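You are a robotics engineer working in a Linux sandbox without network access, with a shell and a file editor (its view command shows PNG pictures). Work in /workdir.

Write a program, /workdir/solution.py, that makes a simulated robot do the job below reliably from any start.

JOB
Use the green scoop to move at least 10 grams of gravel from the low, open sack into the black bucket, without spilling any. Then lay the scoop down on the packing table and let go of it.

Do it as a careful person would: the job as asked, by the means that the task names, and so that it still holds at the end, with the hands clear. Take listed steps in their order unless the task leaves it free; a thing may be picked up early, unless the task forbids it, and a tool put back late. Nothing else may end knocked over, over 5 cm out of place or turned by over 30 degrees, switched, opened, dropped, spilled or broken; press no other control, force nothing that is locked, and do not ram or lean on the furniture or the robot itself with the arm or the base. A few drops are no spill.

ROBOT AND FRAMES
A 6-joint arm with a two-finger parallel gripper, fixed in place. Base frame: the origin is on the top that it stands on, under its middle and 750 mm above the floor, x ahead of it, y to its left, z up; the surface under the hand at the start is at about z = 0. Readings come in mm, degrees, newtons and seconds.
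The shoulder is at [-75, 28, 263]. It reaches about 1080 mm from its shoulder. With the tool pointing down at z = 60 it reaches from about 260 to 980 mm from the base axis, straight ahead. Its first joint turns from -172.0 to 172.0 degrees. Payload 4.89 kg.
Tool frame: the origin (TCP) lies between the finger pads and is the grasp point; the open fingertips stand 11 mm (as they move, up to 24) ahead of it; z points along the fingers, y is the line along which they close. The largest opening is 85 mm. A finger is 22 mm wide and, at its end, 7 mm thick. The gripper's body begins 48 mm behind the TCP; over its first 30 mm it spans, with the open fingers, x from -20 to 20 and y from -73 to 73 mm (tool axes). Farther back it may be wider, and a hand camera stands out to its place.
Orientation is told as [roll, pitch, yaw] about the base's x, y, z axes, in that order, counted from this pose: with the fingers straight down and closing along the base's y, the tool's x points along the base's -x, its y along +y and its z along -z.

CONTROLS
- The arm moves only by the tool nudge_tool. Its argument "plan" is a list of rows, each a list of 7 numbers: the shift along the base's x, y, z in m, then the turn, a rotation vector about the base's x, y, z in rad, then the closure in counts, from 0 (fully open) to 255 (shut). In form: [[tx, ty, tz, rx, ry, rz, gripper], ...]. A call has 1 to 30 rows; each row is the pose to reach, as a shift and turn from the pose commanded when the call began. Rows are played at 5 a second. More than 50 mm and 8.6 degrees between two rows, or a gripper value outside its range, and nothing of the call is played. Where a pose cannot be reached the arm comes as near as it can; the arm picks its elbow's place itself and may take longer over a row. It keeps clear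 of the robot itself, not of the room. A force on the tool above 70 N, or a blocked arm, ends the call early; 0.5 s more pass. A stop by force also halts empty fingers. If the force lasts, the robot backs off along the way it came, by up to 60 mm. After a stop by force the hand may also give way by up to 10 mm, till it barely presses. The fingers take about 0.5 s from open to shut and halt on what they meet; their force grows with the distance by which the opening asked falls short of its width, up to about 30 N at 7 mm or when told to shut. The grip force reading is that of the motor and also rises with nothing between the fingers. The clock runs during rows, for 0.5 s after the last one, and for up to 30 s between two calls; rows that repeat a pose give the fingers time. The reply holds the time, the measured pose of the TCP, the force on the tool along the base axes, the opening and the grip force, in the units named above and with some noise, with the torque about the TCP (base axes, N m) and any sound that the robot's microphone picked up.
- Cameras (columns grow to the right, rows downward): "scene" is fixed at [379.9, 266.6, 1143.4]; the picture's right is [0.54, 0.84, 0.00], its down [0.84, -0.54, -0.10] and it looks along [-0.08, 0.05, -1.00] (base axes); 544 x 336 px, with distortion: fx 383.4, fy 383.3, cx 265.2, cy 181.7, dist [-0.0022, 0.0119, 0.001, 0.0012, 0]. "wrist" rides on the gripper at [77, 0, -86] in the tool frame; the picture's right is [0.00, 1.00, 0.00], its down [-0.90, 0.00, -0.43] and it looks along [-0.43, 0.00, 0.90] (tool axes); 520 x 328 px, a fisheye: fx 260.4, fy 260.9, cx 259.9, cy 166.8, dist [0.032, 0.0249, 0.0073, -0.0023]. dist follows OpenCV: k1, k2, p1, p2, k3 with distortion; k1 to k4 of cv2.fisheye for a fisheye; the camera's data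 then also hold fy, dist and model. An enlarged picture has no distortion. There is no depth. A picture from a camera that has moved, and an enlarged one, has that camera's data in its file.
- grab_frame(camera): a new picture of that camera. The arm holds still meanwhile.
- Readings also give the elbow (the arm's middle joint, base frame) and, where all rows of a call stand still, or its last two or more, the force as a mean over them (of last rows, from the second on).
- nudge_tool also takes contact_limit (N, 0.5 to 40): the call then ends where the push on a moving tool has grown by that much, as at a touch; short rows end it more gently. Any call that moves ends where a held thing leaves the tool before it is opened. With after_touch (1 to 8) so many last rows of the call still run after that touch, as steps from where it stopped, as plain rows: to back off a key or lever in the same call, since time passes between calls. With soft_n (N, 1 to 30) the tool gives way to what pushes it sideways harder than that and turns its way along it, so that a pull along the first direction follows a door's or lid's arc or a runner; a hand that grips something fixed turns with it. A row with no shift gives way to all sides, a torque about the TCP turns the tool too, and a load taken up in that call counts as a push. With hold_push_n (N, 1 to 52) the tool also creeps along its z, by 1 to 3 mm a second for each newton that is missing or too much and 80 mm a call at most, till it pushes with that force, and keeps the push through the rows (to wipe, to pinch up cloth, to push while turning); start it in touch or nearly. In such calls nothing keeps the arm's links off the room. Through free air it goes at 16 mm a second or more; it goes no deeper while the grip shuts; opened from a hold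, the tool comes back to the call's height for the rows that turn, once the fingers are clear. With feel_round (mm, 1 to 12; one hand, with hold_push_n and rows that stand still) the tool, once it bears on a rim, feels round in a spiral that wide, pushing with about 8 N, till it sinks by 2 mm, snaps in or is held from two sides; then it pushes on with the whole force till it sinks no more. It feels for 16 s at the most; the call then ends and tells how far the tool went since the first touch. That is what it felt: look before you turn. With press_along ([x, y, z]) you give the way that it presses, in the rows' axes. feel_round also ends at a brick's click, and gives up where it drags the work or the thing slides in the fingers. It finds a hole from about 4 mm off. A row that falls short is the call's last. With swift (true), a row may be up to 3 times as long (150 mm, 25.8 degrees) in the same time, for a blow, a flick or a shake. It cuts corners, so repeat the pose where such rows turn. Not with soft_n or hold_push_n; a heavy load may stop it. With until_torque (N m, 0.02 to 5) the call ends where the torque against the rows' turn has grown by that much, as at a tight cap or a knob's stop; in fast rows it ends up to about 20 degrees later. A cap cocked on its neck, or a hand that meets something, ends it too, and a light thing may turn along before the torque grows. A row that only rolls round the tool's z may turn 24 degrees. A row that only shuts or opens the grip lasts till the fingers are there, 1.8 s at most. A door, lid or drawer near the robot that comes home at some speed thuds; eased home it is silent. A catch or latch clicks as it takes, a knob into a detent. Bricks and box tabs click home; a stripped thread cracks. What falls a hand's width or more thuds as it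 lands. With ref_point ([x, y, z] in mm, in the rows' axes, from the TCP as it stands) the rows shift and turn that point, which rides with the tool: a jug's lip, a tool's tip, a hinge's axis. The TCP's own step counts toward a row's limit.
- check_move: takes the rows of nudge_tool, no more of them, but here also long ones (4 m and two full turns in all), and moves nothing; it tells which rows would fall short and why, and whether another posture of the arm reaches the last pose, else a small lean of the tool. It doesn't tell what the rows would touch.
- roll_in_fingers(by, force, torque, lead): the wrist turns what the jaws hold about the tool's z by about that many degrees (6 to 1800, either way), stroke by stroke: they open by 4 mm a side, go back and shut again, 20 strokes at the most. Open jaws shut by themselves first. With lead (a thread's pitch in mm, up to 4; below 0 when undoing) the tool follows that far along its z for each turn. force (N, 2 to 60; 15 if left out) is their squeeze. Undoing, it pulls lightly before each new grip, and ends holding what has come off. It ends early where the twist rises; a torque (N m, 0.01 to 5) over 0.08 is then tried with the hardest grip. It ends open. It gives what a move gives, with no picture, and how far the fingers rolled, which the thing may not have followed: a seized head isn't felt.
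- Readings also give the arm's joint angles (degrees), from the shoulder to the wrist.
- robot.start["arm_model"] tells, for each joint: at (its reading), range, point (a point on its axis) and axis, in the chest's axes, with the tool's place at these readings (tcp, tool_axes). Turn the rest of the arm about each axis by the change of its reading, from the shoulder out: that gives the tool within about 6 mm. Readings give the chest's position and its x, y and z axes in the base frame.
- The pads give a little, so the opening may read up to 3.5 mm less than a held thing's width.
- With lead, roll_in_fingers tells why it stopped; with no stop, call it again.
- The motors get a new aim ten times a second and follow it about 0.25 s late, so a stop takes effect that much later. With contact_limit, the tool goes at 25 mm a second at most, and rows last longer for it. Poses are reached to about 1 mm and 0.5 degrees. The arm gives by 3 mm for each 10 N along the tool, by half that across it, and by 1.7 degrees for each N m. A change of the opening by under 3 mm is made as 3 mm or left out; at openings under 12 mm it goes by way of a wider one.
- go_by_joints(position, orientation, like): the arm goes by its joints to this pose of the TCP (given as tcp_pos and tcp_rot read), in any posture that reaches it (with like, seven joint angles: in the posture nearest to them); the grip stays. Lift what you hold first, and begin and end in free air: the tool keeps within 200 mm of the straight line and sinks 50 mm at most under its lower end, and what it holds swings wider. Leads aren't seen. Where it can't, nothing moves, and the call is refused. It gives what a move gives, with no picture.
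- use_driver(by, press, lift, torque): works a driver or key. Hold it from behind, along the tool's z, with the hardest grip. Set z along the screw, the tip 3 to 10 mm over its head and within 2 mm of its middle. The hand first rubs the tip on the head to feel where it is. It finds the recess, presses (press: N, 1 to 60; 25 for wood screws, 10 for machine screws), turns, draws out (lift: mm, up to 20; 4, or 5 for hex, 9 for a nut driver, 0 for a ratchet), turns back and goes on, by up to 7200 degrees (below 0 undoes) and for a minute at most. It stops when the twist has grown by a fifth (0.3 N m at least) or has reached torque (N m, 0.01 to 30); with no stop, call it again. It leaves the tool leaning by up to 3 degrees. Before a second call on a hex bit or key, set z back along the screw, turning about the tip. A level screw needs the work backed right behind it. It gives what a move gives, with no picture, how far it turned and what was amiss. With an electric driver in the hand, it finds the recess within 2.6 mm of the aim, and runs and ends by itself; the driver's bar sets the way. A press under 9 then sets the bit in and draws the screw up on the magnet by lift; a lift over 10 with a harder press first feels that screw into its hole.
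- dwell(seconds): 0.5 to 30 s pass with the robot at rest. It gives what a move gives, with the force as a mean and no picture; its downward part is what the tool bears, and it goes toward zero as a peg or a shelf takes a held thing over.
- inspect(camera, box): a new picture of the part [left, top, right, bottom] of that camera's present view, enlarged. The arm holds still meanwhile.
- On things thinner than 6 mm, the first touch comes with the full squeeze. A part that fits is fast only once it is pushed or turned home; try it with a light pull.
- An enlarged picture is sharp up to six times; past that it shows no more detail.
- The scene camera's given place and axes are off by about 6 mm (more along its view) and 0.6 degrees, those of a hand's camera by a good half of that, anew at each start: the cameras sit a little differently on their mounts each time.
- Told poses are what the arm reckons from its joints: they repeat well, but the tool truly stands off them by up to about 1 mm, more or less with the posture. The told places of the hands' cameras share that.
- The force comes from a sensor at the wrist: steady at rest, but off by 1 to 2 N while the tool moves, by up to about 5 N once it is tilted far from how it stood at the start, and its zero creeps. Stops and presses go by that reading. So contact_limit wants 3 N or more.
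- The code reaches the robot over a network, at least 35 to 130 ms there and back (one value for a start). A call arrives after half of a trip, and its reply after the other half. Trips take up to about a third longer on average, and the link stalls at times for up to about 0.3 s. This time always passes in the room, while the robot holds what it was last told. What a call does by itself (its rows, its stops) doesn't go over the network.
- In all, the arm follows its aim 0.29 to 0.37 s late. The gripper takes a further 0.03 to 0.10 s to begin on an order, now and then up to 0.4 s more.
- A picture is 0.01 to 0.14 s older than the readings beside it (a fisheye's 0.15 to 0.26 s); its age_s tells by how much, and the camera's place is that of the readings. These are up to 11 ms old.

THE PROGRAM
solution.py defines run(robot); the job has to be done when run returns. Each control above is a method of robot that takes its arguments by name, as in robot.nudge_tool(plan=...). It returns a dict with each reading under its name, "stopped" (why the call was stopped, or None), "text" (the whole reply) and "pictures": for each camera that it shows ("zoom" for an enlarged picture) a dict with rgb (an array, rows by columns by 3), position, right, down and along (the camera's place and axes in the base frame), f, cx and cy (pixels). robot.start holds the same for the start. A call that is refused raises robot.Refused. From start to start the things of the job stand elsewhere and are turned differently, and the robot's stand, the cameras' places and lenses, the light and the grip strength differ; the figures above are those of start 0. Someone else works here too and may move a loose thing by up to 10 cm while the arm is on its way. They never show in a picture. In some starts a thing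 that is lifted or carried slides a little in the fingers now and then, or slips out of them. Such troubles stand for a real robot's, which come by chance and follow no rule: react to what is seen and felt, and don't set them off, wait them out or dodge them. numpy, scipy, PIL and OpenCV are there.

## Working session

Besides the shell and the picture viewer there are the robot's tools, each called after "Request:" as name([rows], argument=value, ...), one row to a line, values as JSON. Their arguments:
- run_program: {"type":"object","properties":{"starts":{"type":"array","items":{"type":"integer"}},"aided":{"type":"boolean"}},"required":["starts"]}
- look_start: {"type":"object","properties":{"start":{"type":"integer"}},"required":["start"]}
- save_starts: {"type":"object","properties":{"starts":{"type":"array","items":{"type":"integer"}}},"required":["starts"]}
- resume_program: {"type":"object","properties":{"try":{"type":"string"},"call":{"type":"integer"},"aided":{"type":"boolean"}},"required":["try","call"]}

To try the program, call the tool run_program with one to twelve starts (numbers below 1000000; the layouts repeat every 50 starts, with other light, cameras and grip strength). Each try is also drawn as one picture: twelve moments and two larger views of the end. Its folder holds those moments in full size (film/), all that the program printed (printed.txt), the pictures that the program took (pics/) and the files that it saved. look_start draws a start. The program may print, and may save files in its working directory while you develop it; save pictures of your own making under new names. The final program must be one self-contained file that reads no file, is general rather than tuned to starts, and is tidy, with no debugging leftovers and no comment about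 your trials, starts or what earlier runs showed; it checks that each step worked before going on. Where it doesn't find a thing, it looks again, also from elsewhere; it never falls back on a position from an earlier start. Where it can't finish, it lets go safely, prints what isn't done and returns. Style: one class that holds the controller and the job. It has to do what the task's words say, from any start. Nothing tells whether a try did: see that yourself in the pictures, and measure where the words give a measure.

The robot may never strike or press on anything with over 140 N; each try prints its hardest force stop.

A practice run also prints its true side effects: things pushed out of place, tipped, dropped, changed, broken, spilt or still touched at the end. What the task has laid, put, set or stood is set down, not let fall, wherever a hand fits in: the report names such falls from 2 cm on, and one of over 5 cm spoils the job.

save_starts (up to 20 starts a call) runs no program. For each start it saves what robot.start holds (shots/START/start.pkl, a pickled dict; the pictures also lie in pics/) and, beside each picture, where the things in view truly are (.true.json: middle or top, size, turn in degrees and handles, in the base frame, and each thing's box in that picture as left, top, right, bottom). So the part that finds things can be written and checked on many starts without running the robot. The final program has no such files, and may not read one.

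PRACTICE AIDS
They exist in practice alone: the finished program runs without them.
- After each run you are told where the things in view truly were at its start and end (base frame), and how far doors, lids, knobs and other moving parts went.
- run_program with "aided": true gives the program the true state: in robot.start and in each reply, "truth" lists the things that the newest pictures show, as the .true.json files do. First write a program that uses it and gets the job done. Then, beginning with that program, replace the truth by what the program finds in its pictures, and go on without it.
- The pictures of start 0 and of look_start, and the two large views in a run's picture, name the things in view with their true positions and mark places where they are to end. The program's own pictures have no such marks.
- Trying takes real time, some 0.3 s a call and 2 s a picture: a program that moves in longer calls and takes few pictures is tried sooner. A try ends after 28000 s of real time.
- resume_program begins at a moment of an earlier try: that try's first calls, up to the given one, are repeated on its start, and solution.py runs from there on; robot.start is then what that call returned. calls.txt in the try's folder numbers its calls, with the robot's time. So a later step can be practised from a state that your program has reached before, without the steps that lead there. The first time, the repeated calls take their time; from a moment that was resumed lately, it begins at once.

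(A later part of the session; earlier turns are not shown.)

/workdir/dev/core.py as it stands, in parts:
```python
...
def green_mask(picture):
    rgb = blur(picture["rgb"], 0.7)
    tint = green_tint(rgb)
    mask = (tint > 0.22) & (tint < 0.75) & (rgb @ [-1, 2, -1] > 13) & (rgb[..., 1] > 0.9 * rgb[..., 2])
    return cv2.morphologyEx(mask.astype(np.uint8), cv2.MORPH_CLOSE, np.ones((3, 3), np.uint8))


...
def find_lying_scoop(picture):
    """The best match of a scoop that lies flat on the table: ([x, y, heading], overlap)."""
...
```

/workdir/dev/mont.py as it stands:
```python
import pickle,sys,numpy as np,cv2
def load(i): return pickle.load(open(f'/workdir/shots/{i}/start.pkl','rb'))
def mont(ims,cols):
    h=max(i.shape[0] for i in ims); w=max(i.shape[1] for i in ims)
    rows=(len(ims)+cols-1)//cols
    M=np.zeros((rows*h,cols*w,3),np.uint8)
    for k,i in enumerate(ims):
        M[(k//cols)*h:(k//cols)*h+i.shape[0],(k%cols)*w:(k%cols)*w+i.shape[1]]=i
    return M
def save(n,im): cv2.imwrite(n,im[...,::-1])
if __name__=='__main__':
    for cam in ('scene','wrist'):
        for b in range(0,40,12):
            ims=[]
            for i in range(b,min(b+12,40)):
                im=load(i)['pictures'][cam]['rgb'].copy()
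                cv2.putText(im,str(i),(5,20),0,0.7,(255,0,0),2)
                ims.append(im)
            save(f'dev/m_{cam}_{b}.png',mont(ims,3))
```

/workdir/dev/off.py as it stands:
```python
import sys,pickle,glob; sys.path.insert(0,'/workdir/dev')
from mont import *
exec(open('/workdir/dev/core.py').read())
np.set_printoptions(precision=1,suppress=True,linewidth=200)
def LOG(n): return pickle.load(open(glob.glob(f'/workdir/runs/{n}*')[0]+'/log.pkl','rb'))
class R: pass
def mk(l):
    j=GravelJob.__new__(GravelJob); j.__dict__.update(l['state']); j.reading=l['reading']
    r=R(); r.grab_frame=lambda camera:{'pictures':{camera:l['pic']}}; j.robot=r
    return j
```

```bash
cd /workdir; for s in 15; do echo "=== $s"; cat runs/018_start$s/printed.txt | head -20| cut -c1-220; cat runs/018_start$s/trace.txt | cut -c1-200 | head -120; done
```

```text
=== 15
STOP lay_down out of reach 160.7 [76.7, 467.4, 411.6] [-2.2, 25.0, -147.1] [0.0, 0.5, -0.8] [-0.1, 0.03, -0.06] 35.3 36.5
Trouble: a move ended early (out of reach).
STOP lay_down out of reach 186.5 [23.8, 371.7, 220.4] [0.0, 10.1, -126.9] [-0.6, -0.4, 0.0] [0.06, -0.1, -0.01] 62.3 0.1
Trouble: a move ended early (out of reach).
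STOP  out of reach 187.5 [23.8, 371.5, 221.2] [0.0, 10.1, -126.9] [-0.9, -0.7, 0.0] [0.08, -0.12, 0.0] 62.3 0.0
Trouble: a move ended early (out of reach).
STOP  out of reach 188.5 [23.8, 371.5, 221.2] [0.0, 10.1, -126.9] [-0.9, -0.9, -0.1] [0.11, -0.12, 0.01] 62.3 0.0
Trouble: a move ended early (out of reach).
Not done: the scoop was not seen lying on the table.
loads ['35.0'] digs 2 delivered 91.5
bucket 1 False 0.25 None
bucket 1 True 0.48 [304. 312. 208.]
  play survey 3.8 [338.4, 355.0, 399.9] [0.1, 19.8, 51.7] [-0.5, -0.6, 0.0] [0.07, -0.07, 0.0] 85.0 0.0 clr 
bucket 2 True 0.57 [301. 309. 208.]
  play survey 6.7 [502.8, 438.0, 360.0] [-0.2, -10.1, 41.4] [-0.3, -0.6, 0.0] [0.06, -0.05, 0.0] 85.0 0.1 clr 
  play survey 8.7 [555.0, 377.3, 360.1] [-0.2, -10.1, 41.4] [-0.3, -1.0, -0.2] [0.13, -0.03, -0.03] 85.0 0.0 clr 
DONE survey 8.7 () None load 0.0 delivered 0.0 lean 0.0 scoop None {'centre': array([582.4, 463. , 119. ]), 'back': np.float64(1.409516208751348), 'half': array([101.1, 151. ])}
  play take_scoop 13.7 [53.8, 478.6, 330.4] [0.2, 19.9, 91.0] [0.5, -0.4, 0.3] [0.06, 0.06, -0.02] 85.0 0.0 clr 173
bucket 6 False 0.26 [301. 309. 208.]
bucket 7 True 0.63 [301. 309. 208.]
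check would fall short: row 13, 14, 15, 16, 17 (row 13: the arm would meet the robot's body; short by 6.0 mm and 9.0 degrees; another posture of the arm reaches the last pose)
check would fall short: row 16, 17 (row 16: the arm would meet the robot's body; short by 53.0 mm and 9.0 degrees; another posture of the arm reaches the last pose)
check would fall short: row 13, 14, 15, 16, 17 (row 13: the arm would meet the robot's body; short by 6.0 mm and 9.0 degrees; another posture of the arm reaches the last pose)
check would fall short: row 16, 17 (row 16: the arm would meet the robot's body; short by 46.0 mm and 7.0 degrees; another posture of the arm reaches the last pose)
check would fall short: row 13, 14, 15, 16, 17 (row 13: the arm would meet the robot's body; short by 5.0 mm and 7.0 degrees; another posture of the arm reaches the last pose)
check would fall short: row 16, 17 (row 16: the arm would meet the robot's body; short by 50.0 mm and 8.0 degrees; another posture of the arm reaches the last pose)
check would fall short: row 13, 14, 15, 16, 17 (row 13: the arm would meet the robot's body; short by 8.0 mm and 12.0 degrees; another posture of the arm reaches the last pose)
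check would fall short: row 16, 17 (row 16: the arm would meet the robot's body; short by 55.0 mm and 9.0 degrees; another posture of the arm reaches the last pose)
check would fall short: row 14, 15, 16, 17 (row 14: the arm would meet the robot's body; short by 8.0 mm and 12.0 degrees; another posture of the arm reaches the last pose)
check would fall short: row 16, 17 (row 16: the arm would meet the robot's body; short by 31.0 mm and 4.0 degrees; another posture of the arm reaches the last pose)
check would fall short: row 13, 14, 15, 16, 17 (row 13: the arm would meet the robot's body; short by 4.0 mm and 6.0 degrees; another posture of the arm reaches the last pose)
check would fall short: row 16, 17 (row 16: the arm would meet the robot's body; short by 44.0 mm and 7.0 degrees; another posture of the arm reaches the last pose)
check would fall short: row 13, 14, 15, 16, 17 (row 13: the arm would meet the robot's body; short by 7.0 mm and 10.0 degrees; another posture of the arm reaches the last pose)
check would fall short: row 16, 17 (row 16: the arm would meet the robot's body; short by 49.0 mm and 7.0 degrees; another posture of the arm reaches the last pose)
  play take_scoop 21.6 [31.3, 388.5, 163.8] [0.0, 0.0, -126.8] [0.2, -0.8, 0.3] [0.13, 0.01, 0.01] 61.9 0.0 clr 93
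  play take_scoop 24.1 [34.6, 388.8, 94.0] [0.1, 0.0, -126.8] [-0.7, -0.3, 0.8] [0.05, -0.12, 0.0] 61.9 0.2 clr 81
  play take_scoop 26.7 [35.2, 388.2, 59.0] [0.0, 0.0, -126.8] [-0.1, -0.8, 0.8] [0.13, -0.01, 0.0] 61.9 0.1 clr 47
  play take_scoop 29.0 [36.3, 389.0, 34.2] [0.0, 0.0, -126.8] [0.2, -0.7, 1.0] [0.09, 0.02, -0.01] 61.9 0.1 clr 23
  play take_scoop 30.8 [36.3, 389.0, 34.2] [0.1, 0.0, -126.8] [0.4, -0.6, 1.0] [0.08, 0.05, -0.02] 35.3 37.0 clr 23
  play take_scoop 33.1 [35.7, 389.3, 94.1] [0.1, -0.1, -126.8] [-0.6, -0.9, -1.0] [0.11, -0.08, -0.02] 35.3 36.4 clr 81
  play take_scoop 36.1 [36.1, 389.5, 309.0] [0.0, -0.1, -126.8] [-0.2, -0.7, -1.2] [0.1, -0.02, -0.03] 35.3 36.8 clr 138
track 12 take_scoop [-54.8   0.   36.5] 47.7 q 0.94 slid 146.1 lip [ 93.8 466.2 152. ] pitch 47.7 c [ 51.6 409.9 258.4] ([51.0, 409.0, 264.0], 54.0, 48)
DONE take_scoop 36.1 () None load 0.0 delivered 0.0 lean 47.7 scoop [ 63.8 425.9  53. ] 
  play fill_scoop 41.8 [135.9, 399.2, 316.8] [0.2, 15.7, 117.8] [-0.9, -0.4, 0.0] [0.05, -0.04, 0.01] 35.3 36.9 clr 98
  play fill_scoop 47.2 [235.7, 408.3, 323.3] [0.4, 31.8, 2.2] [-0.7, -1.1, 0.0] [0.15, -0.16, -0.05] 34.6 37.1 clr 95
  play fill_scoop 52.7 [336.0, 417.4, 330.3] [-0.1, 47.9, -113.7] [0.1, -0.3, -0.2] [-0.02, 0.05, -0.04] 34.3 37.0 clr 102
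track 13 fill_scoop [-64.5   0.   34. ] 53.9 q 0.92 slid 18.6 lip [410.2 588.2 277.7] pitch 6.2 c [360.9 475.4 310.6] ([358.0, 469.0, 314.0], 66.0, 6)
gravel 13 True [7430.0, 1.0, 0.133]
bucket 13 False 0.1 [301. 309. 208.]
  play fill_scoop 56.0 [514.2, 306.8, 316.4] [0.4, 53.6, -113.2] [0.0, -0.3, 0.2] [-0.11, 0.07, -0.06] 34.3 36.5 clr 73
  play dig 59.6 [503.9, 284.0, 332.1] [0.2, 11.9, -113.5] [0.5, -0.1, 0.2] [0.0, 0.12, 0.01] 34.3 36.7 clr 72
track 14 dig [-64.5   0.   34. ] 53.9 q 0.82 slid 2.8 lip [552.4 394.2 181. ] pitch 42.0 c [520.1 320.4 279.8] ([518.0, 317.0, 286.0], 66.0, 42)
  play dig 61.8 [504.1, 284.1, 282.2] [0.2, 11.9, -113.4] [0.0, -0.7, -0.4] [0.06, 0.0, 0.0] 34.3 36.8 clr 68
  play dig 66.6 [527.8, 337.9, 231.0] [0.3, 12.1, -113.4] [-1.5, -5.3, 6.1] [0.13, 0.05, 0.03] 34.3 36.7 clr 46
  play dig 68.8 [532.8, 349.9, 229.0] [0.1, 13.6, -113.6] [-3.3, -8.4, 4.4] [-0.37, 0.2, -0.04] 34.3 37.0 clr 41
track 15 dig [-64.5   0.   34. ] 53.9 q 0.81 slid 3.4 lip [585.6 470.3  83.8] pitch 38.9 c [551.3 391.7 178. ] ([547.0, 384.0, 183.0], 66.0, 41)
  play dig 71.8 [544.7, 377.6, 214.6] [-0.2, 18.0, -113.9] [-4.4, -9.7, 3.5] [-0.82, 0.4, -0.03] 34.3 36.9 clr 31
track 16 dig [-64.5   0.   34. ] 53.9 q 0.87 slid 0.9 lip [602.4 508.8  82. ] pitch 34.0 c [565.  423.1 168.6] ([560.0, 414.0, 172.0], 66.0, 37)
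  play dig 74.4 [541.4, 369.2, 236.0] [0.0, 27.3, -113.6] [0.0, -0.8, -1.4] [-0.14, 0.1, -0.02] 34.3 37.0 clr 39
track 17 dig [-64.5   0.   34. ] 53.9 q 0.85 slid 2.5 lip [604.4 513.4 124. ] pitch 26.0 c [562.5 417.4 196.8] ([560.0, 412.0, 200.0], 66.0, 28)
  play dig 77.6 [531.6, 347.2, 263.0] [0.0, 35.9, -113.6] [0.2, -0.7, -1.4] [-0.04, 0.08, -0.03] 34.3 36.4 clr 52
track 18 dig [-64.5   0.   34. ] 53.9 q 0.86 slid 1.5 lip [600.4 504.2 174. ] pitch 18.0 c [554.9 399.9 231.5] ([552.0, 394.0, 234.0], 66.0, 19)
DONE dig 77.6 (np.float64(66.40951620875134), 42) None load 0.0 delivered 0.0 lean 53.9 scoop [ 63.8 425.9  53. ] 
  play fill_scoop 81.4 [513.5, 306.5, 316.1] [-0.2, 53.9, -113.7] [0.3, -0.6, -1.1] [-0.1, 0.13, 0.0] 34.3 36.9 clr 73
track 19 fill_scoop [-64.5   0.   34. ] 53.9 q 0.87 slid 3.9 lip [590.4 481.3 284. ] pitch 0.0 c [540.  365.8 303.5] ([536.0, 359.0, 305.0], 67.0, 1)
  play dig 85.2 [504.6, 283.5, 332.3] [0.1, 11.9, -113.6] [0.2, -0.5, -1.3] [-0.01, 0.05, -0.01] 34.3 36.7 clr 72
track 20 dig [-60.9   0.   36.2] 54.2 q 0.79 slid 5.1 lip [550.3 389.6 181.1] pitch 42.4 c [518.3 316.3 280.4] ([518.0, 316.0, 285.0], 66.0, 43)
  play dig 87.5 [506.3, 287.7, 281.3] [0.1, 11.9, -113.6] [0.5, -0.5, -0.2] [-0.03, 0.13, 0.02] 34.3 36.7 clr 69
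  play dig 92.5 [532.4, 347.6, 223.9] [0.2, 12.3, -113.6] [-1.8, -4.2, 5.9] [0.14, -0.05, 0.02] 34.3 36.7 clr 42
  play dig 94.7 [537.9, 361.4, 222.3] [-0.1, 14.3, -113.9] [-2.4, -6.0, 4.0] [-0.17, 0.08, -0.03] 34.3 36.7 clr 37
track 21 dig [-60.9   0.   36.2] 54.2 q 0.87 slid 4.5 lip [587.9 475.6  76.8] pitch 39.2 c [553.8 397.5 171.6] ([553.0, 395.0, 177.0], 66.0, 41)
  play dig 97.4 [546.1, 380.3, 209.5] [0.2, 17.8, -113.8] [-5.4, -13.1, 4.3] [-0.91, 0.39, -0.02] 34.3 36.8 clr 29
track 22 dig [-63.2   0.   35. ] 52.9 q 0.83 slid 6.3 lip [604.6 513.9  78.9] pitch 32.7 c [566.4 426.4 163.3] ([562.0, 417.0, 166.0], 66.0, 37)
  play dig 100.5 [542.0, 370.6, 236.8] [0.0, 26.7, -113.7] [0.6, -0.1, -1.0] [-0.24, 0.21, 0.0] 34.3 36.8 clr 38
track 23 dig [-63.2   0.   35. ] 52.9 q 0.86 slid 3.6 lip [604.4 513.4 124. ] pitch 26.0 c [562.5 417.4 196.8] ([560.0, 413.0, 201.0], 66.0, 28)
  play dig 103.7 [532.1, 348.5, 264.0] [0.0, 34.7, -113.7] [0.1, -1.3, -1.0] [-0.04, 0.1, 0.01] 34.3 36.6 clr 51
track 24 dig [-63.7   0.   34.7] 54.8 q 0.86 slid 5.9 lip [599.4 502.  168.6] pitch 19.9 c [554.7 399.5 229.8] ([552.0, 395.0, 234.0], 66.0, 20)
DONE dig 103.7 (np.float64(66.40951620875134), 48) None load 21.0 delivered 0.0 lean 54.8 scoop [ 63.8 425.9  53. ] 
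  play fill_scoop 107.7 [514.1, 307.8, 316.6] [0.0, 54.5, -113.4] [-0.4, -0.7, -1.3] [-0.12, 0.08, -0.07] 34.3 36.7 clr 73
track 25 fill_scoop [-63.7   0.   34.7] 54.8 q 0.86 slid 0.9 lip [590.4 481.3 284. ] pitch 0.0 c [540.  365.8 303.5] ([536.0, 361.0, 306.0], 67.0, 1)
DONE fill_scoop 107.7 () True load 35.0 delivered 0.0 lean 54.8 scoop [ 63.8 425.9  53. ] 
  play hover_over_bucket 112.7 [317.1, 165.0, 322.5] [-0.1, 54.8, -83.6] [0.5, -2.2, -0.5] [-0.07, 0.05, -0.02] 34.3 36.9 clr 98
track 26 hover_over_bucket [-63.7   0.   34.7] 54.8 q 0.84 slid 0.8 lip [296.  353.7 290. ] pitch -0.0 c [310.  228.5 309.5] ([310.0, 222.0, 312.0], 97.0, 1)
  play hover_over_bucket 115.1 [315.8, 176.0, 307.4] [0.2, 42.6, -83.6] [0.2, -1.3, -0.6] [-0.07, -0.01, -0.03] 34.3 36.2 clr 81
track 27 hover_over_bucket [-63.7   0.   34.7] 54.8 q 0.82 slid 1.5 lip [296.  353.7 236. ] pitch 12.0 c [309.3 235.3 281.3] ([310.0, 230.0, 285.0], 96.0, 13)
bucket 27 True 0.52 [337. 267. 208.]
  play hover_over_bucket 117.5 [317.1, 164.8, 322.9] [0.0, 54.5, -83.8] [0.2, -1.2, -1.3] [-0.09, 0.03, -0.02] 34.3 36.7 clr 95
  play hover_over_bucket 120.2 [352.7, 123.1, 322.6] [0.0, 54.5, -83.8] [-0.2, -1.0, 0.3] [-0.29, -0.02, -0.08] 35.3 37.1 clr 98
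track 28 hover_over_bucket [-61.9   0.   36.2] 58.1 q 0.83 slid 13.1 lip [332.4 307.6 277.6] pitch 3.4 c [346.3 183.8 304.4] ([346.0, 179.0, 307.0], 96.0, 4)
  play hover_over_bucket 122.4 [351.6, 135.9, 308.8] [0.0, 45.9, -83.7] [-0.2, -1.6, -0.6] [-0.07, -0.04, -0.05] 35.3 37.4 clr 81
track 29 hover_over_bucket [-62.1   0.   36.4] 56.5 q 0.88 slid 5.4 lip [331.7 313.9 240.9] pitch 10.3 c [345.2 194.2 282.7] ([345.0, 189.0, 285.0], 96.0, 13)
bucket 29 True 0.39 [334. 267. 208.]
DONE hover_over_bucket 122.4 () (np.float64(96.40951620875133), 0) load 35.0 delivered 0.0 lean 56.5 scoop [ 63.8 425.9  53. ] 
  play pour 126.6 [341.3, 203.4, 360.5] [-0.2, -3.4, -83.7] [0.1, -0.9, -1.1] [0.06, -0.02, -0.02] 35.3 37.2 clr 131
track 30 pour [-62.1   0.   36.4] 56.5 q 0.84 slid 1.9 lip [334. 267. 180.] pitch 60.0 c [339.1 221.2 298.9] ([339.0, 221.0, 304.0], 97.0, 62)
  play pour 131.8 [321.3, 379.2, 312.3] [-0.1, -71.4, -83.4] [-1.1, -1.2, -0.1] [0.04, -0.04, 0.19] 35.3 36.7 clr 85
  play pour 134.8 [321.3, 379.2, 312.2] [0.1, -71.7, -83.6] [-1.2, -1.0, -0.2] [0.0, -0.04, 0.21] 35.3 37.3 clr 85
  play pour 140.6 [350.0, 124.7, 324.8] [-0.2, 56.2, -83.8] [-0.2, -1.2, 0.3] [-0.02, 0.02, -0.08] 35.3 36.6 clr 99
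track 31 pour [-62.2   0.   35.6] 58.6 q 0.87 slid 6.1 lip [329.1 310.4 284. ] pitch 2.1 c [343.1 186.  308.1] ([344.0, 181.0, 311.0], 96.0, 2)
DONE pour 140.6 () 96.40951620875133 load 0.0 delivered 0.0 lean 58.6 scoop [ 63.8 425.9  53. ] 
  play check_bucket 144.7 [277.6, 197.9, 380.0] [-37.6, 20.3, -98.4] [0.1, -1.9, 0.4] [0.19, -0.06, -0.12] 35.3 36.5 clr 131
DONE check_bucket 144.7 (np.float64(96.40951620875133),) None load 0.0 delivered 91.5 lean 58.6 scoop [ 63.8 425.9  53. ] 
track 34 lay_down [-62.2   0.   35.6] 58.6 q 0.92 slid 1.7 lip [186.8 327.3 271.9] pitch 33.6 c [246.3 239.2 342.2] ([249.0, 237.0, 346.0], 117.0, 47)
check would fall short: row 12, 13, 14, 15 (row 12: the arm would meet the robot's body; short by 23.0 mm and 25.0 degrees; another posture of the arm reaches the last pose)
check would fall short: row 12, 13, 14, 15 (row 12: the arm would meet the robot's body; short by 23.0 mm and 25.0 degrees; another posture of the arm reaches the last pose)
  play lay_down 150.9 [205.7, 273.0, 391.0] [-25.6, 22.7, 11.4] [0.4, -1.3, 0.5] [0.24, -0.02, -0.05] 35.3 37.0 clr 150
  play lay_down 156.3 [140.4, 379.5, 403.1] [-12.7, 24.2, 122.0] [0.0, -0.4, -1.0] [0.0, -0.03, 0.0] 35.3 36.5 clr 201
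  play lay_down 160.7 [76.7, 467.4, 411.6] [-2.2, 25.0, -147.1] [0.0, 0.5, -0.8] [-0.1, 0.03, -0.06] 35.3 36.5 clr 238
Traceback (most recent call last):
  File "solution.py", line 1180, in g
    try: r=f(s,*a,**k)
           ~^^^^^^^^^^
  File "solution.py", line 1043, in lay_down
    self.go(way[0], CARRY_HEIGHT, STEADY)
    ~~~~~~~^^^^^^^^^^^^^^^^^^^^^^^^^^^^^^
  File "solution.py", line 624, in go
    if not self.travel(goals, height, speed):
           ~~~~~~~~~~~^^^^^^^^^^^^^^^^^^^^^^
  File "solution.py", line 619, in travel
    self.move(way, speed)
    ~~~~~~~~~^^^^^^^^^^^^
  File "solution.py", line 587, in move
    raise RuntimeError(f"a move ended early ({trouble})")
RuntimeError: a move ended early (out of reach)

track 35 lay_down [-62.2   0.   35.6] 58.6 q 0.87 slid 0.6 lip [189.  548.2 279.7] pitch 33.5 c [112.4 493.2 365.6] ([111.0, 492.0, 370.0], 35.0, 34)
check would fall short: row 3, 4, 5, 6, 7, 8, 9, 10, 11, 12, 13, 14, 15, 16, 17, 18, 19, 20 (row 3: the arm would meet the robot's body; short by 6.0 mm and 2.0 degrees; another posture of the arm rea
check would fall short: row 16, 17, 18, 19, 20 (row 16: the arm would meet the robot's body; short by 58.0 mm and 1.0 degrees; another posture of the arm reaches the last pose)
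check would fall short: row 4, 5, 6, 7, 8, 9, 10, 11, 12, 13, 14, 15, 16, 17, 18 (row 4: the arm would meet the robot's body; short by 4.0 mm and 3.0 degrees; another posture of the arm reaches the la
check would fall short: row 16, 17, 18 (row 16: the arm would meet the robot's body; short by 23.0 mm and 0.0 degrees; another posture of the arm reaches the last pose)
```

```bash
cd /workdir; ls runs/018_start15 runs/018_start15/film; cat dev/show.py; python3 dev/show.py 018_start22 | head -12; python3 dev/show.py 018_start22 5,8,9,12 2 1
```

```text
runs/018_start15:
calls.txt
film
film.png
log.pkl
pics
printed.txt
solution.py
trace.txt

runs/018_start15/film:
00_0s.png
01_10s.png
02_22s.png
03_42s.png
04_53s.png
05_72s.png
06_85s.png
07_104s.png
08_120s.png
09_145s.png
10_167s.png
11_189s.png
import sys,pickle,glob; sys.path.insert(0,'/workdir/dev')
from mont import *
run=glob.glob(f"/workdir/runs/{sys.argv[1]}*")[0]
L=pickle.load(open(run+'/log.pkl','rb'))
if len(sys.argv)==2:
    print(' '.join(f"{i}:{l['tag']}:{'w' if l['pic'].get('model')=='fisheye' else 's'}" for i,l in enumerate(L)))
else:
    idx=[int(a) for a in sys.argv[2].split(',')]; ims=[]
    for i in idx:
        im=L[i]['pic']['rgb'].copy(); cv2.putText(im,f"{i} {L[i]['tag']}",(5,20),0,0.6,(255,0,0),2); ims.append(im)
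    M=mont(ims,int(sys.argv[3]) if len(sys.argv)>3 else 3)
    if len(sys.argv)>4: M=cv2.resize(M,None,fx=float(sys.argv[4]),fy=float(sys.argv[4]),interpolation=cv2.INTER_AREA)
    save('/workdir/dev/a.png',M)
0:survey:s 1:survey:w 2:survey:w 3:survey:w 4:survey:w 5:take_scoop:s 6:take_scoop:w 7:take_scoop:s 8:take_scoop:w 9:take_scoop:s 10:take_scoop:w 11:take_scoop:s 12:take_scoop:w 13:take_scoop:s 14:take_scoop:w 15:take_scoop:s 16:take_scoop:w 17:take_scoop:s 18:take_scoop:w 19:take_scoop:s 20:take_scoop:w 21:take_scoop:s 22:take_scoop:w 23:take_scoop:s 24:take_scoop:w 25:take_scoop:s 26:take_scoop:w 27:take_scoop:s 28:take_scoop:w 29:take_scoop:s 30:take_scoop:w 31:take_scoop:s 32:take_scoop:w 33:take_scoop:s 34:take_scoop:w 35:take_scoop:s 36:take_scoop:w 37:take_scoop:s 38:take_scoop:w 39:take_scoop:s 40:take_scoop:w 41:take_scoop:s 42:take_scoop:w 43:take_scoop:s 44:take_scoop:w 45:take_scoop:s 46:take_scoop:w 47:take_scoop:s 48:take_scoop:w 49:take_scoop:s 50:take_scoop:w 51:take_scoop:s 52:take_scoop:w 53:take_scoop:s 54:take_scoop:w 55:take_scoop:s 56:take_scoop:w 57:take_scoop:s 58:take_scoop:w 59:take_scoop:s 60:take_scoop:w 61:take_scoop:s 62:take_scoop:w 63:take_scoop:s 64:take_scoop:w 65:take_scoop:s 66:take_scoop:w 67:take_scoop:s 68:take_scoop:w 69:take_scoop:s 70:take_scoop:w 71:take_scoop:s 72:take_scoop:w 73:take_scoop:s 74:take_scoop:w 75:take_scoop:s 76:take_scoop:w 77:take_scoop:s 78:take_scoop:w 79:take_scoop:s 80:take_scoop:w 81:take_scoop:s 82:take_scoop:w 83:take_scoop:s 84:take_scoop:w
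```

View /workdir/dev/a.png

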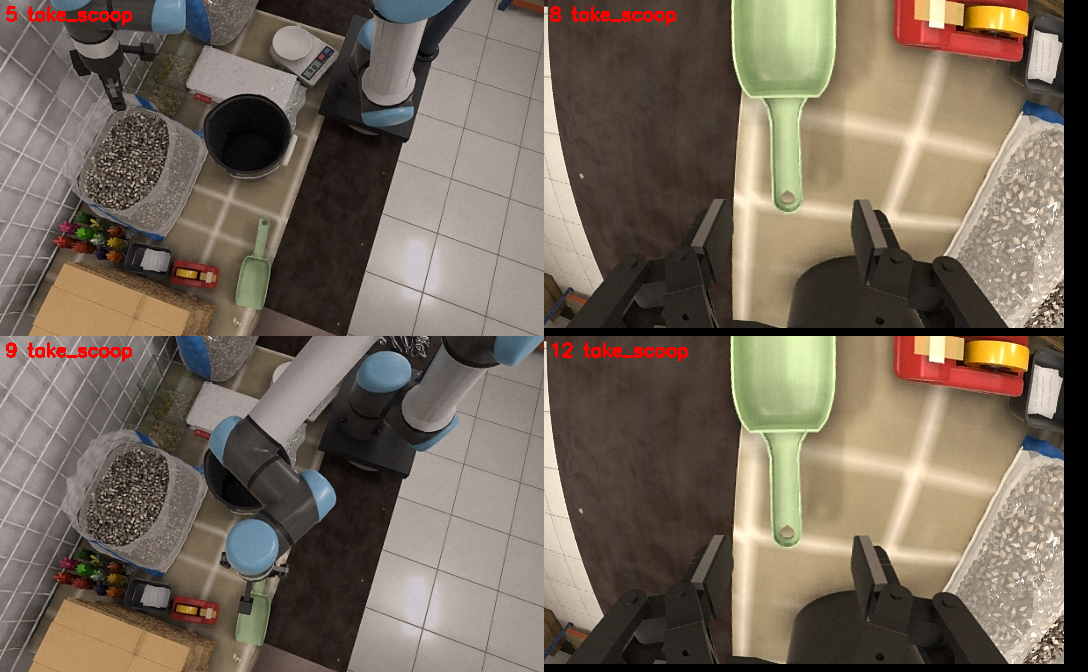

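```bash
cd /workdir/dev; cat > t13.py <<'E'
from off import *
L=LOG('018_start22')
for i in (5,6,8,10,12):
    print(i,L[i]['state']['scoop'],find_lying_scoop(L[i]['pic']),[ (t['centre'],t['yaw']) for t in L[i]['truth'] if 'scoop' in t['name']])
    m=green_mask(L[i]['pic'])
ims=[]
for i in (6,8):
    p=L[i]['pic']; im=p['rgb'].copy(); m=green_mask(p); im[m>0]=(255,0,255); ims+= [p['rgb'],im]
save('a.png',mont(ims,2))
E
python3 t13.py
```

```text
5 None (array([178.8, 580.8, 100.2]), np.float64(0.9480712166172107)) [([169.0, 596.0, 21.0], 100.0)]
6 [178.8 580.8 100.2] (array([177.9, 594. ,  99.8]), np.float64(0.9549012933968686)) [([169.0, 596.0, 21.0], 100.0)]
8 [177.9 594.   99.8] (array([162.2, 596.3,  99.7]), np.float64(0.963197078241326)) [([169.0, 596.0, 21.0], 100.0)]
10 [177.6 581.4 100. ] (array([178.1, 593.8,  99.7]), np.float64(0.9572374003054471)) [([169.0, 596.0, 21.0], 100.0)]
12 [178.1 593.8  99.7] (array([162.1, 596.3,  99.6]), np.float64(0.9642578540529041)) [([169.0, 596.0, 21.0], 100.0)]
```

View /workdir/dev/a.png

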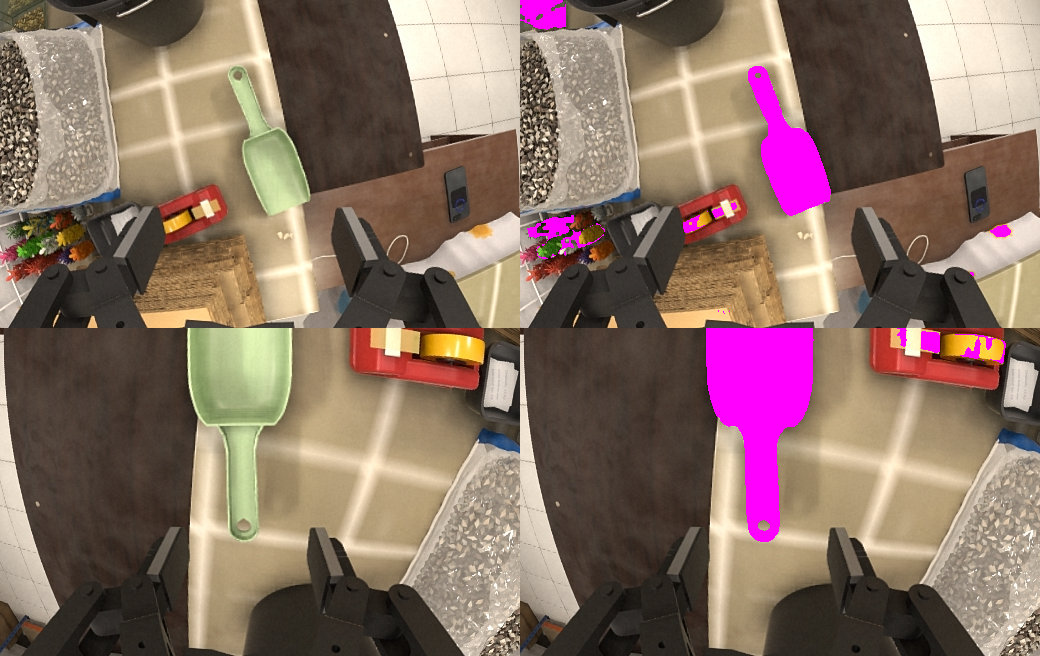

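View /workdir/runs/018_start15/film.png

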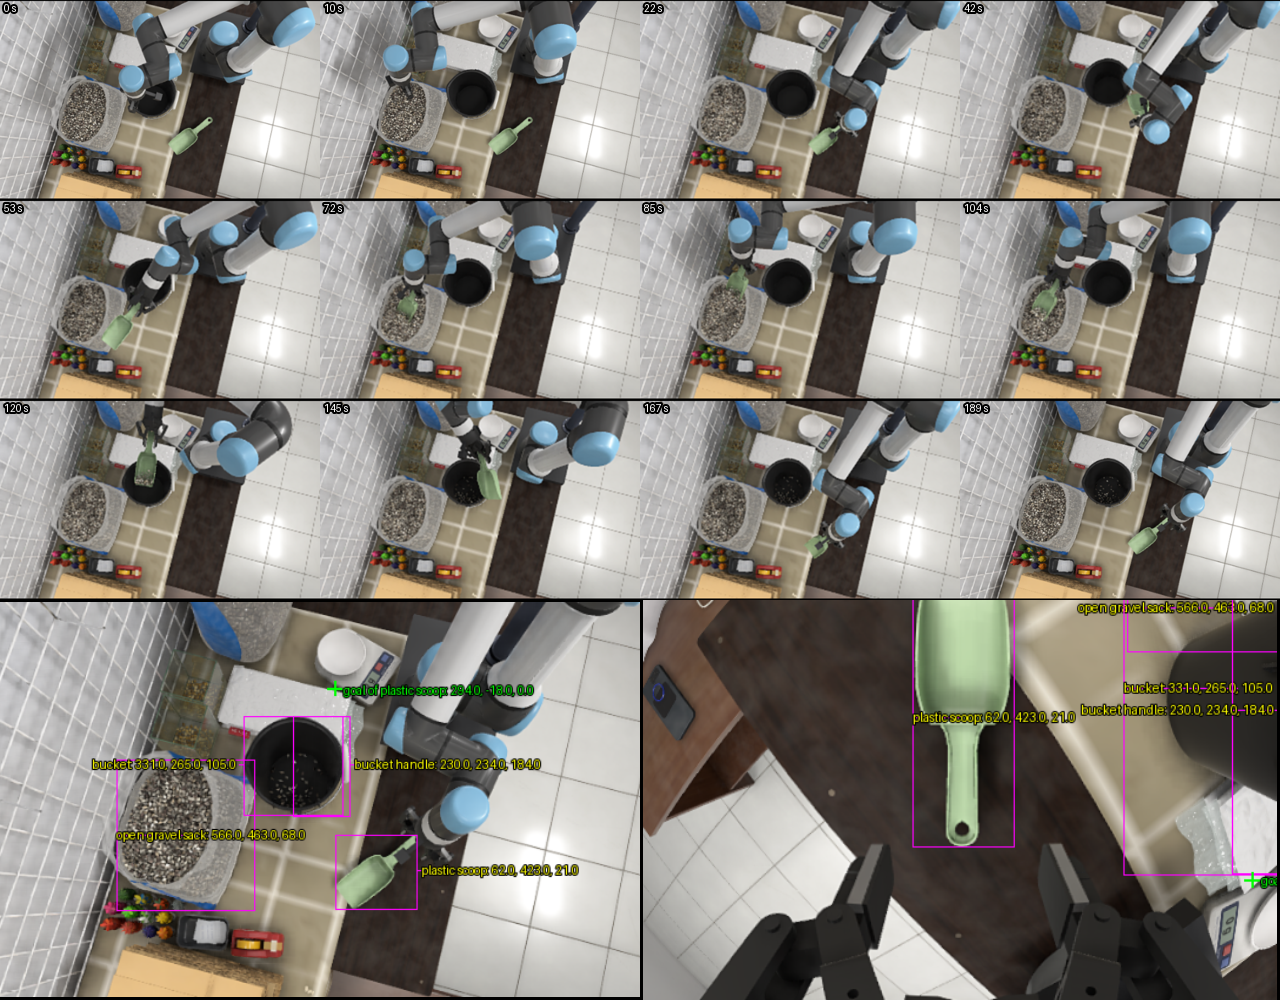

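```bash
cd /workdir; for s in 4; do echo "=== $s"; cat runs/018_start$s/printed.txt | head -20| cut -c1-200; grep -v -e '^check' -e '^ *File' -e '^    ' -e 'dig' -e pour -e hover runs/018_start$s/trace.txt | cut -c1-190 | sed -n '6,75p'; done; cat dev/x5.py
```

```text
=== 4
STOP take_scoop out of reach 27.4 [8.9, 403.5, 344.8] [-0.1, 0.1, -111.6] [0.2, 0.2, -0.1] [-0.02, 0.02, -0.04] 61.9 0.0
Trouble: a move ended early (out of reach).
STOP take_scoop stopped in row 5: the arm was blocked; the commanded pose is now the measured one 50.5 [68.8, 398.1, 34.4] [0.0, 0.0, -101.0] [0.2, -0.1, 0.9] [0.02, 0.03, 0.01] 61.9 0.1
LOST lay_down stopped in row 16: the held thing left the tool; the commanded pose is now the measured one 171.2 [116.3, 407.7, 91.7] [0.1, -0.2, -83.5] [0.4, -0.2, 0.2] [0.04, 0.04, 0.0] 0.0 29.1
Trouble: the scoop has left the fingers.
loads ['33.7'] digs 1 delivered 73.5
  play survey 8.5 [549.2, 343.0, 359.7] [0.1, -10.1, 38.9] [-0.1, 0.0, 0.6] [-0.02, 0.02, -0.01] 85.3 0.0 clr 
DONE survey 8.5 () None load 0.0 delivered 0.0 lean 0.0 scoop None {'centre': array([581.2, 407.7, 120.5]), 'back': np.float64(1.2751091262810716), 'half': array([ 97.2, 149.2])}
  play take_scoop 13.5 [13.3, 507.5, 329.5] [-0.2, 20.1, 95.1] [0.0, -0.7, -0.2] [0.11, -0.01, 0.03] 85.3 0.0 clr 210
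bucket 6 False 0.21 [271. 285. 208.]
bucket 7 True 0.6 [271. 285. 208.]
  play take_scoop 20.4 [14.5, 400.2, 164.1] [-0.1, 0.1, -111.6] [0.4, 0.0, 0.5] [-0.01, 0.03, 0.0] 61.9 0.0 clr 89
  play take_scoop 22.7 [8.7, 403.3, 94.2] [-0.1, 0.1, -111.6] [0.1, 0.0, 0.6] [0.02, -0.01, 0.0] 61.9 0.0 clr 78
  play take_scoop 24.5 [8.8, 403.3, 94.3] [-0.1, 0.1, -111.6] [0.0, -0.1, 0.6] [0.03, -0.01, 0.0] 61.9 0.1 clr 78
  play take_scoop 27.4 [8.9, 403.5, 344.8] [-0.1, 0.1, -111.6] [0.2, 0.2, -0.1] [-0.02, 0.02, -0.04] 61.9 0.0 clr 186
Traceback (most recent call last):
RuntimeError: a move ended early (out of reach)

  play take_scoop 33.5 [78.3, 496.9, 330.4] [0.1, 19.9, 88.1] [-0.5, -0.9, -0.5] [0.12, -0.08, 0.03] 61.9 0.1 clr 166
bucket 11 False 0.33 [271. 285. 208.]
bucket 12 True 0.61 [271. 285. 208.]
  play take_scoop 38.6 [76.7, 476.1, 318.5] [0.0, 8.7, -18.9] [0.3, 0.2, 0.5] [-0.04, 0.04, 0.01] 61.9 0.1 clr 158
  play take_scoop 43.0 [72.8, 389.6, 163.9] [0.0, 0.0, -101.0] [0.3, -0.2, 0.5] [0.02, 0.03, -0.01] 61.9 0.1 clr 35
  play take_scoop 45.4 [67.6, 394.6, 94.7] [0.0, 0.0, -101.0] [0.4, -0.1, 0.2] [0.01, 0.04, 0.0] 61.9 0.0 clr 42
  play take_scoop 48.1 [67.9, 395.8, 58.9] [0.0, 0.0, -101.0] [0.0, 0.5, 0.6] [-0.06, -0.01, 0.01] 61.9 0.0 clr 43
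  play take_scoop 50.5 [68.8, 398.1, 34.4] [0.0, 0.0, -101.0] [0.2, -0.1, 0.9] [0.02, 0.03, 0.01] 61.9 0.1 clr 18
  play take_scoop 52.0 [68.9, 398.2, 34.5] [0.0, 0.0, -101.0] [0.2, 0.1, 0.2] [-0.02, 0.03, 0.0] 61.9 0.1 clr 19
  play take_scoop 55.4 [68.7, 398.0, 309.5] [0.0, 0.0, -101.0] [0.6, -0.1, 0.1] [0.02, 0.07, -0.01] 61.9 0.1 clr 106
  play take_scoop 62.3 [78.3, 496.7, 329.9] [0.1, 20.1, 88.3] [-0.1, -1.0, -0.4] [0.14, -0.03, 0.02] 61.9 0.0 clr 166
bucket 17 False 0.33 [271. 285. 208.]
bucket 18 True 0.62 [271. 285. 208.]
  play take_scoop 67.4 [76.6, 476.1, 318.4] [0.1, 8.9, -18.9] [0.0, -0.1, 0.0] [0.0, 0.0, -0.02] 61.9 0.1 clr 158
  play take_scoop 71.8 [72.9, 389.7, 164.3] [0.2, 0.0, -101.0] [0.4, 0.3, 0.2] [-0.05, 0.05, 0.01] 61.9 0.0 clr 35
  play take_scoop 74.1 [67.3, 394.4, 93.9] [0.2, -0.1, -100.9] [0.1, 0.0, 0.5] [0.02, -0.01, 0.01] 61.9 0.1 clr 42
  play take_scoop 76.7 [67.7, 395.5, 58.9] [0.2, 0.0, -101.0] [0.4, 0.1, 0.3] [-0.01, 0.05, 0.02] 61.9 0.2 clr 43
  play take_scoop 78.9 [68.7, 397.5, 34.3] [0.2, 0.0, -101.0] [0.1, -0.2, 0.5] [0.03, 0.02, 0.0] 61.9 0.0 clr 18
  play take_scoop 80.7 [68.6, 397.4, 34.4] [0.2, 0.0, -100.9] [0.1, 0.0, 0.3] [-0.03, 0.01, -0.01] 35.1 35.0 clr 18
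  play take_scoop 83.1 [68.1, 397.0, 94.1] [0.2, -0.1, -100.9] [0.3, 0.2, -0.3] [-0.06, 0.03, -0.01] 35.6 35.3 clr 43
  play take_scoop 86.0 [68.3, 396.8, 309.2] [0.2, -0.1, -100.9] [0.2, -0.2, -0.8] [0.01, 0.03, -0.01] 35.6 35.1 clr 106
track 23 take_scoop [-47.5   0.   34.2] 15.4 q 0.76 slid 46.9 lip [ 99.1 553.1 232. ] pitch 15.4 c [ 76.6 439.  284.2] ([76.0, 432.0, 286.0], 78.0, 16)
DONE take_scoop 86.0 () None load 0.0 delivered 0.0 lean 15.4 scoop [ 83.1 441.   71.4] 
  play fill_scoop 90.1 [409.7, 470.2, 329.7] [0.2, 15.5, -113.7] [0.0, 0.3, 0.1] [-0.11, 0.01, -0.02] 35.1 34.2 clr 141
track 24 fill_scoop [-47.5   0.   34.2] 15.4 q 0.75 slid 3.9 lip [479.4 629.  297.8] pitch 0.0 c [428.7 513.7 317.3] ([427.0, 509.0, 316.0], 66.0, 2)
gravel 24 True [6230.0, 1.0, 0.125]
bucket 24 False 0.04 [271. 285. 208.]
  play fill_scoop 93.5 [519.4, 267.0, 317.9] [0.2, 15.4, -113.7] [0.1, 0.5, 0.2] [-0.13, 0.03, -0.03] 35.1 34.4 clr 55
  play fill_scoop 121.8 [518.7, 266.1, 312.2] [-0.1, 46.4, -113.9] [0.4, 1.1, -0.2] [-0.36, 0.12, -0.05] 35.1 35.7 clr 67
track 30 fill_scoop [-53.5   0.   29.7] 48.6 q 0.82 slid 9.0 lip [590.7 429.3 277.2] pitch 2.4 c [540.4 314.7 301.9] ([537.0, 305.0, 304.0], 66.0, 2)
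DONE fill_scoop 121.8 () True load 33.7 delivered 0.0 lean 48.6 scoop [ 83.1 441.   71.4] 
bucket 32 True 0.32 [265. 294. 208.]
  play check_bucket 153.2 [208.5, 224.2, 379.7] [-37.5, 20.4, -98.5] [-0.4, 0.1, -0.1] [-0.1, -0.11, -0.06] 34.8 33.9 clr 131
DONE check_bucket 153.2 (np.float64(96.27510912628108),) None load 0.0 delivered 73.5 lean 51.1 scoop [ 83.1 441.   71.4] 
track 37 lay_down [-56.8   0.   26.8] 51.1 q 0.9 slid 1.6 lip [133.3 370.5 295.8] pitch 26.1 c [186.3 271.2 355.6] ([189.0, 263.0, 358.0], 111.0, 42)
  play lay_down 158.8 [107.2, 489.8, 440.3] [-0.1, 0.3, -83.6] [0.0, -0.2, -0.2] [0.04, -0.02, -0.01] 34.8 34.2 clr 237
bucket 38 True 0.52 [265. 294. 208.]
  play lay_down 161.8 [107.3, 490.0, 224.9] [-0.1, 0.3, -83.6] [0.0, -0.3, 0.0] [0.03, 0.01, 0.01] 34.8 34.1 clr 98
track 39 lay_down [-56.8   0.   26.8] 51.1 q 0.89 slid 1.4 lip [ 96.6 584.9  67. ] pitch 51.1 c [103.8 521.4 177.3] ([105.0, 515.0, 183.0], 97.0, 49)
  play lay_down 167.6 [110.5, 457.8, 142.1] [0.1, 0.1, -83.5] [0.3, -0.6, 2.1] [0.14, 0.03, 0.01] 34.8 32.9 clr 55
Traceback (most recent call last):
RuntimeError: the scoop has left the fingers

  play  174.6 [115.9, 407.2, 366.3] [0.1, -0.2, -83.5] [0.1, -0.5, -0.1] [0.08, 0.0, -0.02] 0.0 28.6 clr 143
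  play take_scoop 180.9 [122.1, 514.0, 329.5] [0.1, 20.0, 83.2] [-0.6, -0.8, -0.4] [0.11, -0.09, 0.03] 0.0 28.8 clr 150
bucket 41 False 0.31 [265. 294. 208.]
bucket 42 True 0.61 [265. 294. 208.]
  play take_scoop 187.9 [123.5, 417.3, 163.9] [-0.3, 0.0, -76.8] [0.5, -0.3, 0.3] [0.04, 0.06, 0.01] 61.6 0.0 clr 23
  play take_scoop 190.4 [122.9, 415.8, 93.7] [-0.3, 0.0, -76.8] [0.3, -0.1, 0.5] [0.03, 0.02, 0.01] 61.6 0.0 clr 22
  play take_scoop 193.1 [131.7, 409.4, 58.5] [-0.3, 0.0, -76.8] [0.1, -0.2, 0.1] [0.04, 0.0, 0.0] 61.6 0.0 clr 12
  play take_scoop 195.4 [130.9, 410.7, 33.9] [-0.3, 0.0, -76.8] [0.4, -0.5, 0.4] [0.08, 0.06, 0.01] 61.6 0.0 clr 13
  play take_scoop 197.4 [130.9, 410.6, 34.0] [-0.2, 0.0, -76.8] [0.0, -0.4, 0.5] [0.06, -0.02, 0.0] 35.6 36.0 clr 13
  play take_scoop 199.8 [121.6, 418.3, 94.0] [-0.3, -0.1, -76.8] [0.4, -0.2, -0.5] [0.01, 0.05, -0.01] 35.6 35.7 clr 24
  play take_scoop 202.7 [116.2, 423.2, 309.3] [-0.2, 0.1, -76.8] [-0.1, 0.0, -0.7] [0.0, -0.02, -0.01] 30.7 36.2 clr 95
track 47 take_scoop [-108.5    0.    57.2] 66.0 q 0.98 slid 240.7 lip [105.9 467.9  72.4] pitch 66.0 c [113.5 435.3 195.4] ([115.0, 431.0, 205.0], 103.0, 64)
DONE take_scoop 202.7 () None load 0.0 delivered 73.5 lean 66.0 scoop [121.6 455.8 102.1] 
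track 48 lay_down [-108.5    0.    57.2] 66.0 q 0.99 slid 0.1 lip [105.9 467.9  72.4] pitch 66.0 c [113.5 435.3 195.4] ([115.0, 431.0, 205.0], 103.0, 64)
  play lay_down 207.2 [172.0, 613.1, 507.1] [-0.1, 10.0, -103.0] [0.4, 0.1, -0.1] [-0.06, 0.06, -0.02] 30.7 35.9 clr 309
def run(robot):
    j=GravelJob(robot); rng=np.random.default_rng(0); out=[]
    for k in range(500):
        az=rng.uniform(10,110); r=rng.uniform(250,520); z=rng.uniform(150,480)
        p=np.r_[(j.base+r*direction(az))[:2],z,az+rng.uniform(20,340),rng.choice([0,0,-25,-55,-40,20,50]),0]
        J=j.solve_arm(p)[0][0]
        if abs(J[5])>170 or J[4]<15: continue
        far=p.copy(); far[:2]=(j.base+620*direction(az))[:2]; far[2]=380
        way=[*j.crossing(j.pose(),far),p]
        t=robot.check_move(plan=j.rows(np.array(way)))['text']
        out.append((p,J,t))
    pickle.dump((j.base,out),open('probe.pkl','wb'))
```

```bash
cd /workdir; cat runs/018_start21/printed.txt | cut -c1-200;  grep -e pour -e hover runs/018_start21/trace.txt | cut -c1-190 | head -20
```

```text
STOP pour out of reach 93.9 [273.8, 177.2, 317.0] [-0.2, 50.4, -101.8] [1.0, -0.1, -3.2] [0.31, -0.06, 0.04] 35.2 23.1
Trouble: a move ended early (out of reach).
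loads ['46.6'] digs 1 delivered 88.5
  play hover_over_bucket 73.6 [277.9, 179.1, 316.1] [-0.2, 49.7, -101.5] [0.9, -0.3, -4.0] [0.18, -0.03, 0.04] 35.5 24.2 clr 89
track 20 hover_over_bucket [-51.8   0.   29.6] 54.1 q 0.7 slid 15.4 lip [313.  349.8 274.6] pitch 4.5 c [288.1 228.2 303.8] ([287.0, 224.0, 302.0], 79.0, 5)
  play hover_over_bucket 75.6 [279.5, 185.5, 300.0] [0.1, 42.2, -101.5] [0.6, -0.1, -3.4] [0.07, -0.05, 0.02] 35.5 23.5 clr 72
track 21 hover_over_bucket [-51.8   0.   30.2] 52.2 q 0.72 slid 5.6 lip [313.4 352.  241.2] pitch 10.1 c [289.2 233.8 282.4] ([288.0, 228.0, 280.0], 78.0, 12)
DONE hover_over_bucket 75.6 () (np.float64(78.44690600663016), 12) load 46.6 delivered 0.0 lean 52.2 scoop [126.8 588.3 234.2] 
  play pour 79.7 [288.0, 248.5, 347.4] [0.0, -7.5, -101.3] [0.2, -0.2, -0.8] [-0.03, 0.05, 0.01] 35.2 23.9 clr 119
track 22 pour [-58.4   0.   31.5] 52.4 q 0.78 slid 6.8 lip [301.3 313.5 173.3] pitch 60.2 c [292.2 268.8 292.4] ([291.0, 262.0, 296.0], 79.0, 63)
  play pour 85.2 [348.2, 411.4, 308.7] [-40.0, -71.2, -62.8] [-0.5, 0.2, 3.4] [0.56, -0.01, 0.11] 35.2 23.5 clr 68
  play pour 88.0 [348.2, 411.3, 308.7] [-39.9, -71.2, -63.0] [-0.2, 0.5, 3.5] [0.56, 0.02, 0.06] 35.2 23.7 clr 68
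  play pour 93.9 [273.8, 177.2, 317.0] [-0.2, 50.4, -101.8] [1.0, -0.1, -3.2] [0.31, -0.06, 0.04] 35.2 23.1 clr 94
  File "solution.py", line 974, in pour
  play hover_over_bucket 97.3 [330.4, 175.8, 318.9] [0.2, 52.6, -77.6] [0.8, 0.5, -2.7] [0.17, 0.02, 0.05] 35.2 23.9 clr 94
track 23 hover_over_bucket [-56.9   0.   27.3] 56.5 q 0.76 slid 9.5 lip [292.2 352.3 281.3] pitch 4.1 c [318.8 230.9 309.7] ([319.0, 226.0, 305.0], 103.0, 3)
  play hover_over_bucket 99.2 [328.4, 186.0, 298.3] [0.0, 44.8, -77.6] [1.1, -0.2, -2.3] [0.17, 0.06, 0.04] 35.2 23.9 clr 71
track 24 hover_over_bucket [-56.9   0.   27.3] 56.5 q 0.75 slid 2.6 lip [291.4 356.  236. ] pitch 12.0 c [316.9 239.5 281.3] ([317.0, 234.0, 277.0], 102.0, 11)
DONE hover_over_bucket 99.2 () (np.float64(102.3541029028635), 0) load 46.6 delivered 0.0 lean 56.5 scoop [126.8 588.3 234.2] 
  play pour 103.3 [315.2, 241.0, 350.4] [0.0, -3.1, -77.7] [0.2, -0.6, -0.2] [0.1, 0.02, 0.01] 35.2 23.6 clr 122
track 25 pour [-56.9   0.   27.3] 56.5 q 0.8 slid 2.2 lip [301. 309. 180.] pitch 60.0 c [310.9 264.  298.9] ([311.0, 258.0, 300.0], 103.0, 59)
  play pour 108.3 [278.3, 409.0, 313.8] [-0.6, -71.3, -77.0] [-0.6, -0.5, 2.6] [0.52, 0.22, 0.14] 35.2 23.5 clr 77
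  play pour 111.2 [278.3, 409.1, 313.5] [-0.6, -71.3, -77.1] [-0.8, -0.1, 2.6] [0.5, 0.19, 0.16] 35.2 23.8 clr 77
```

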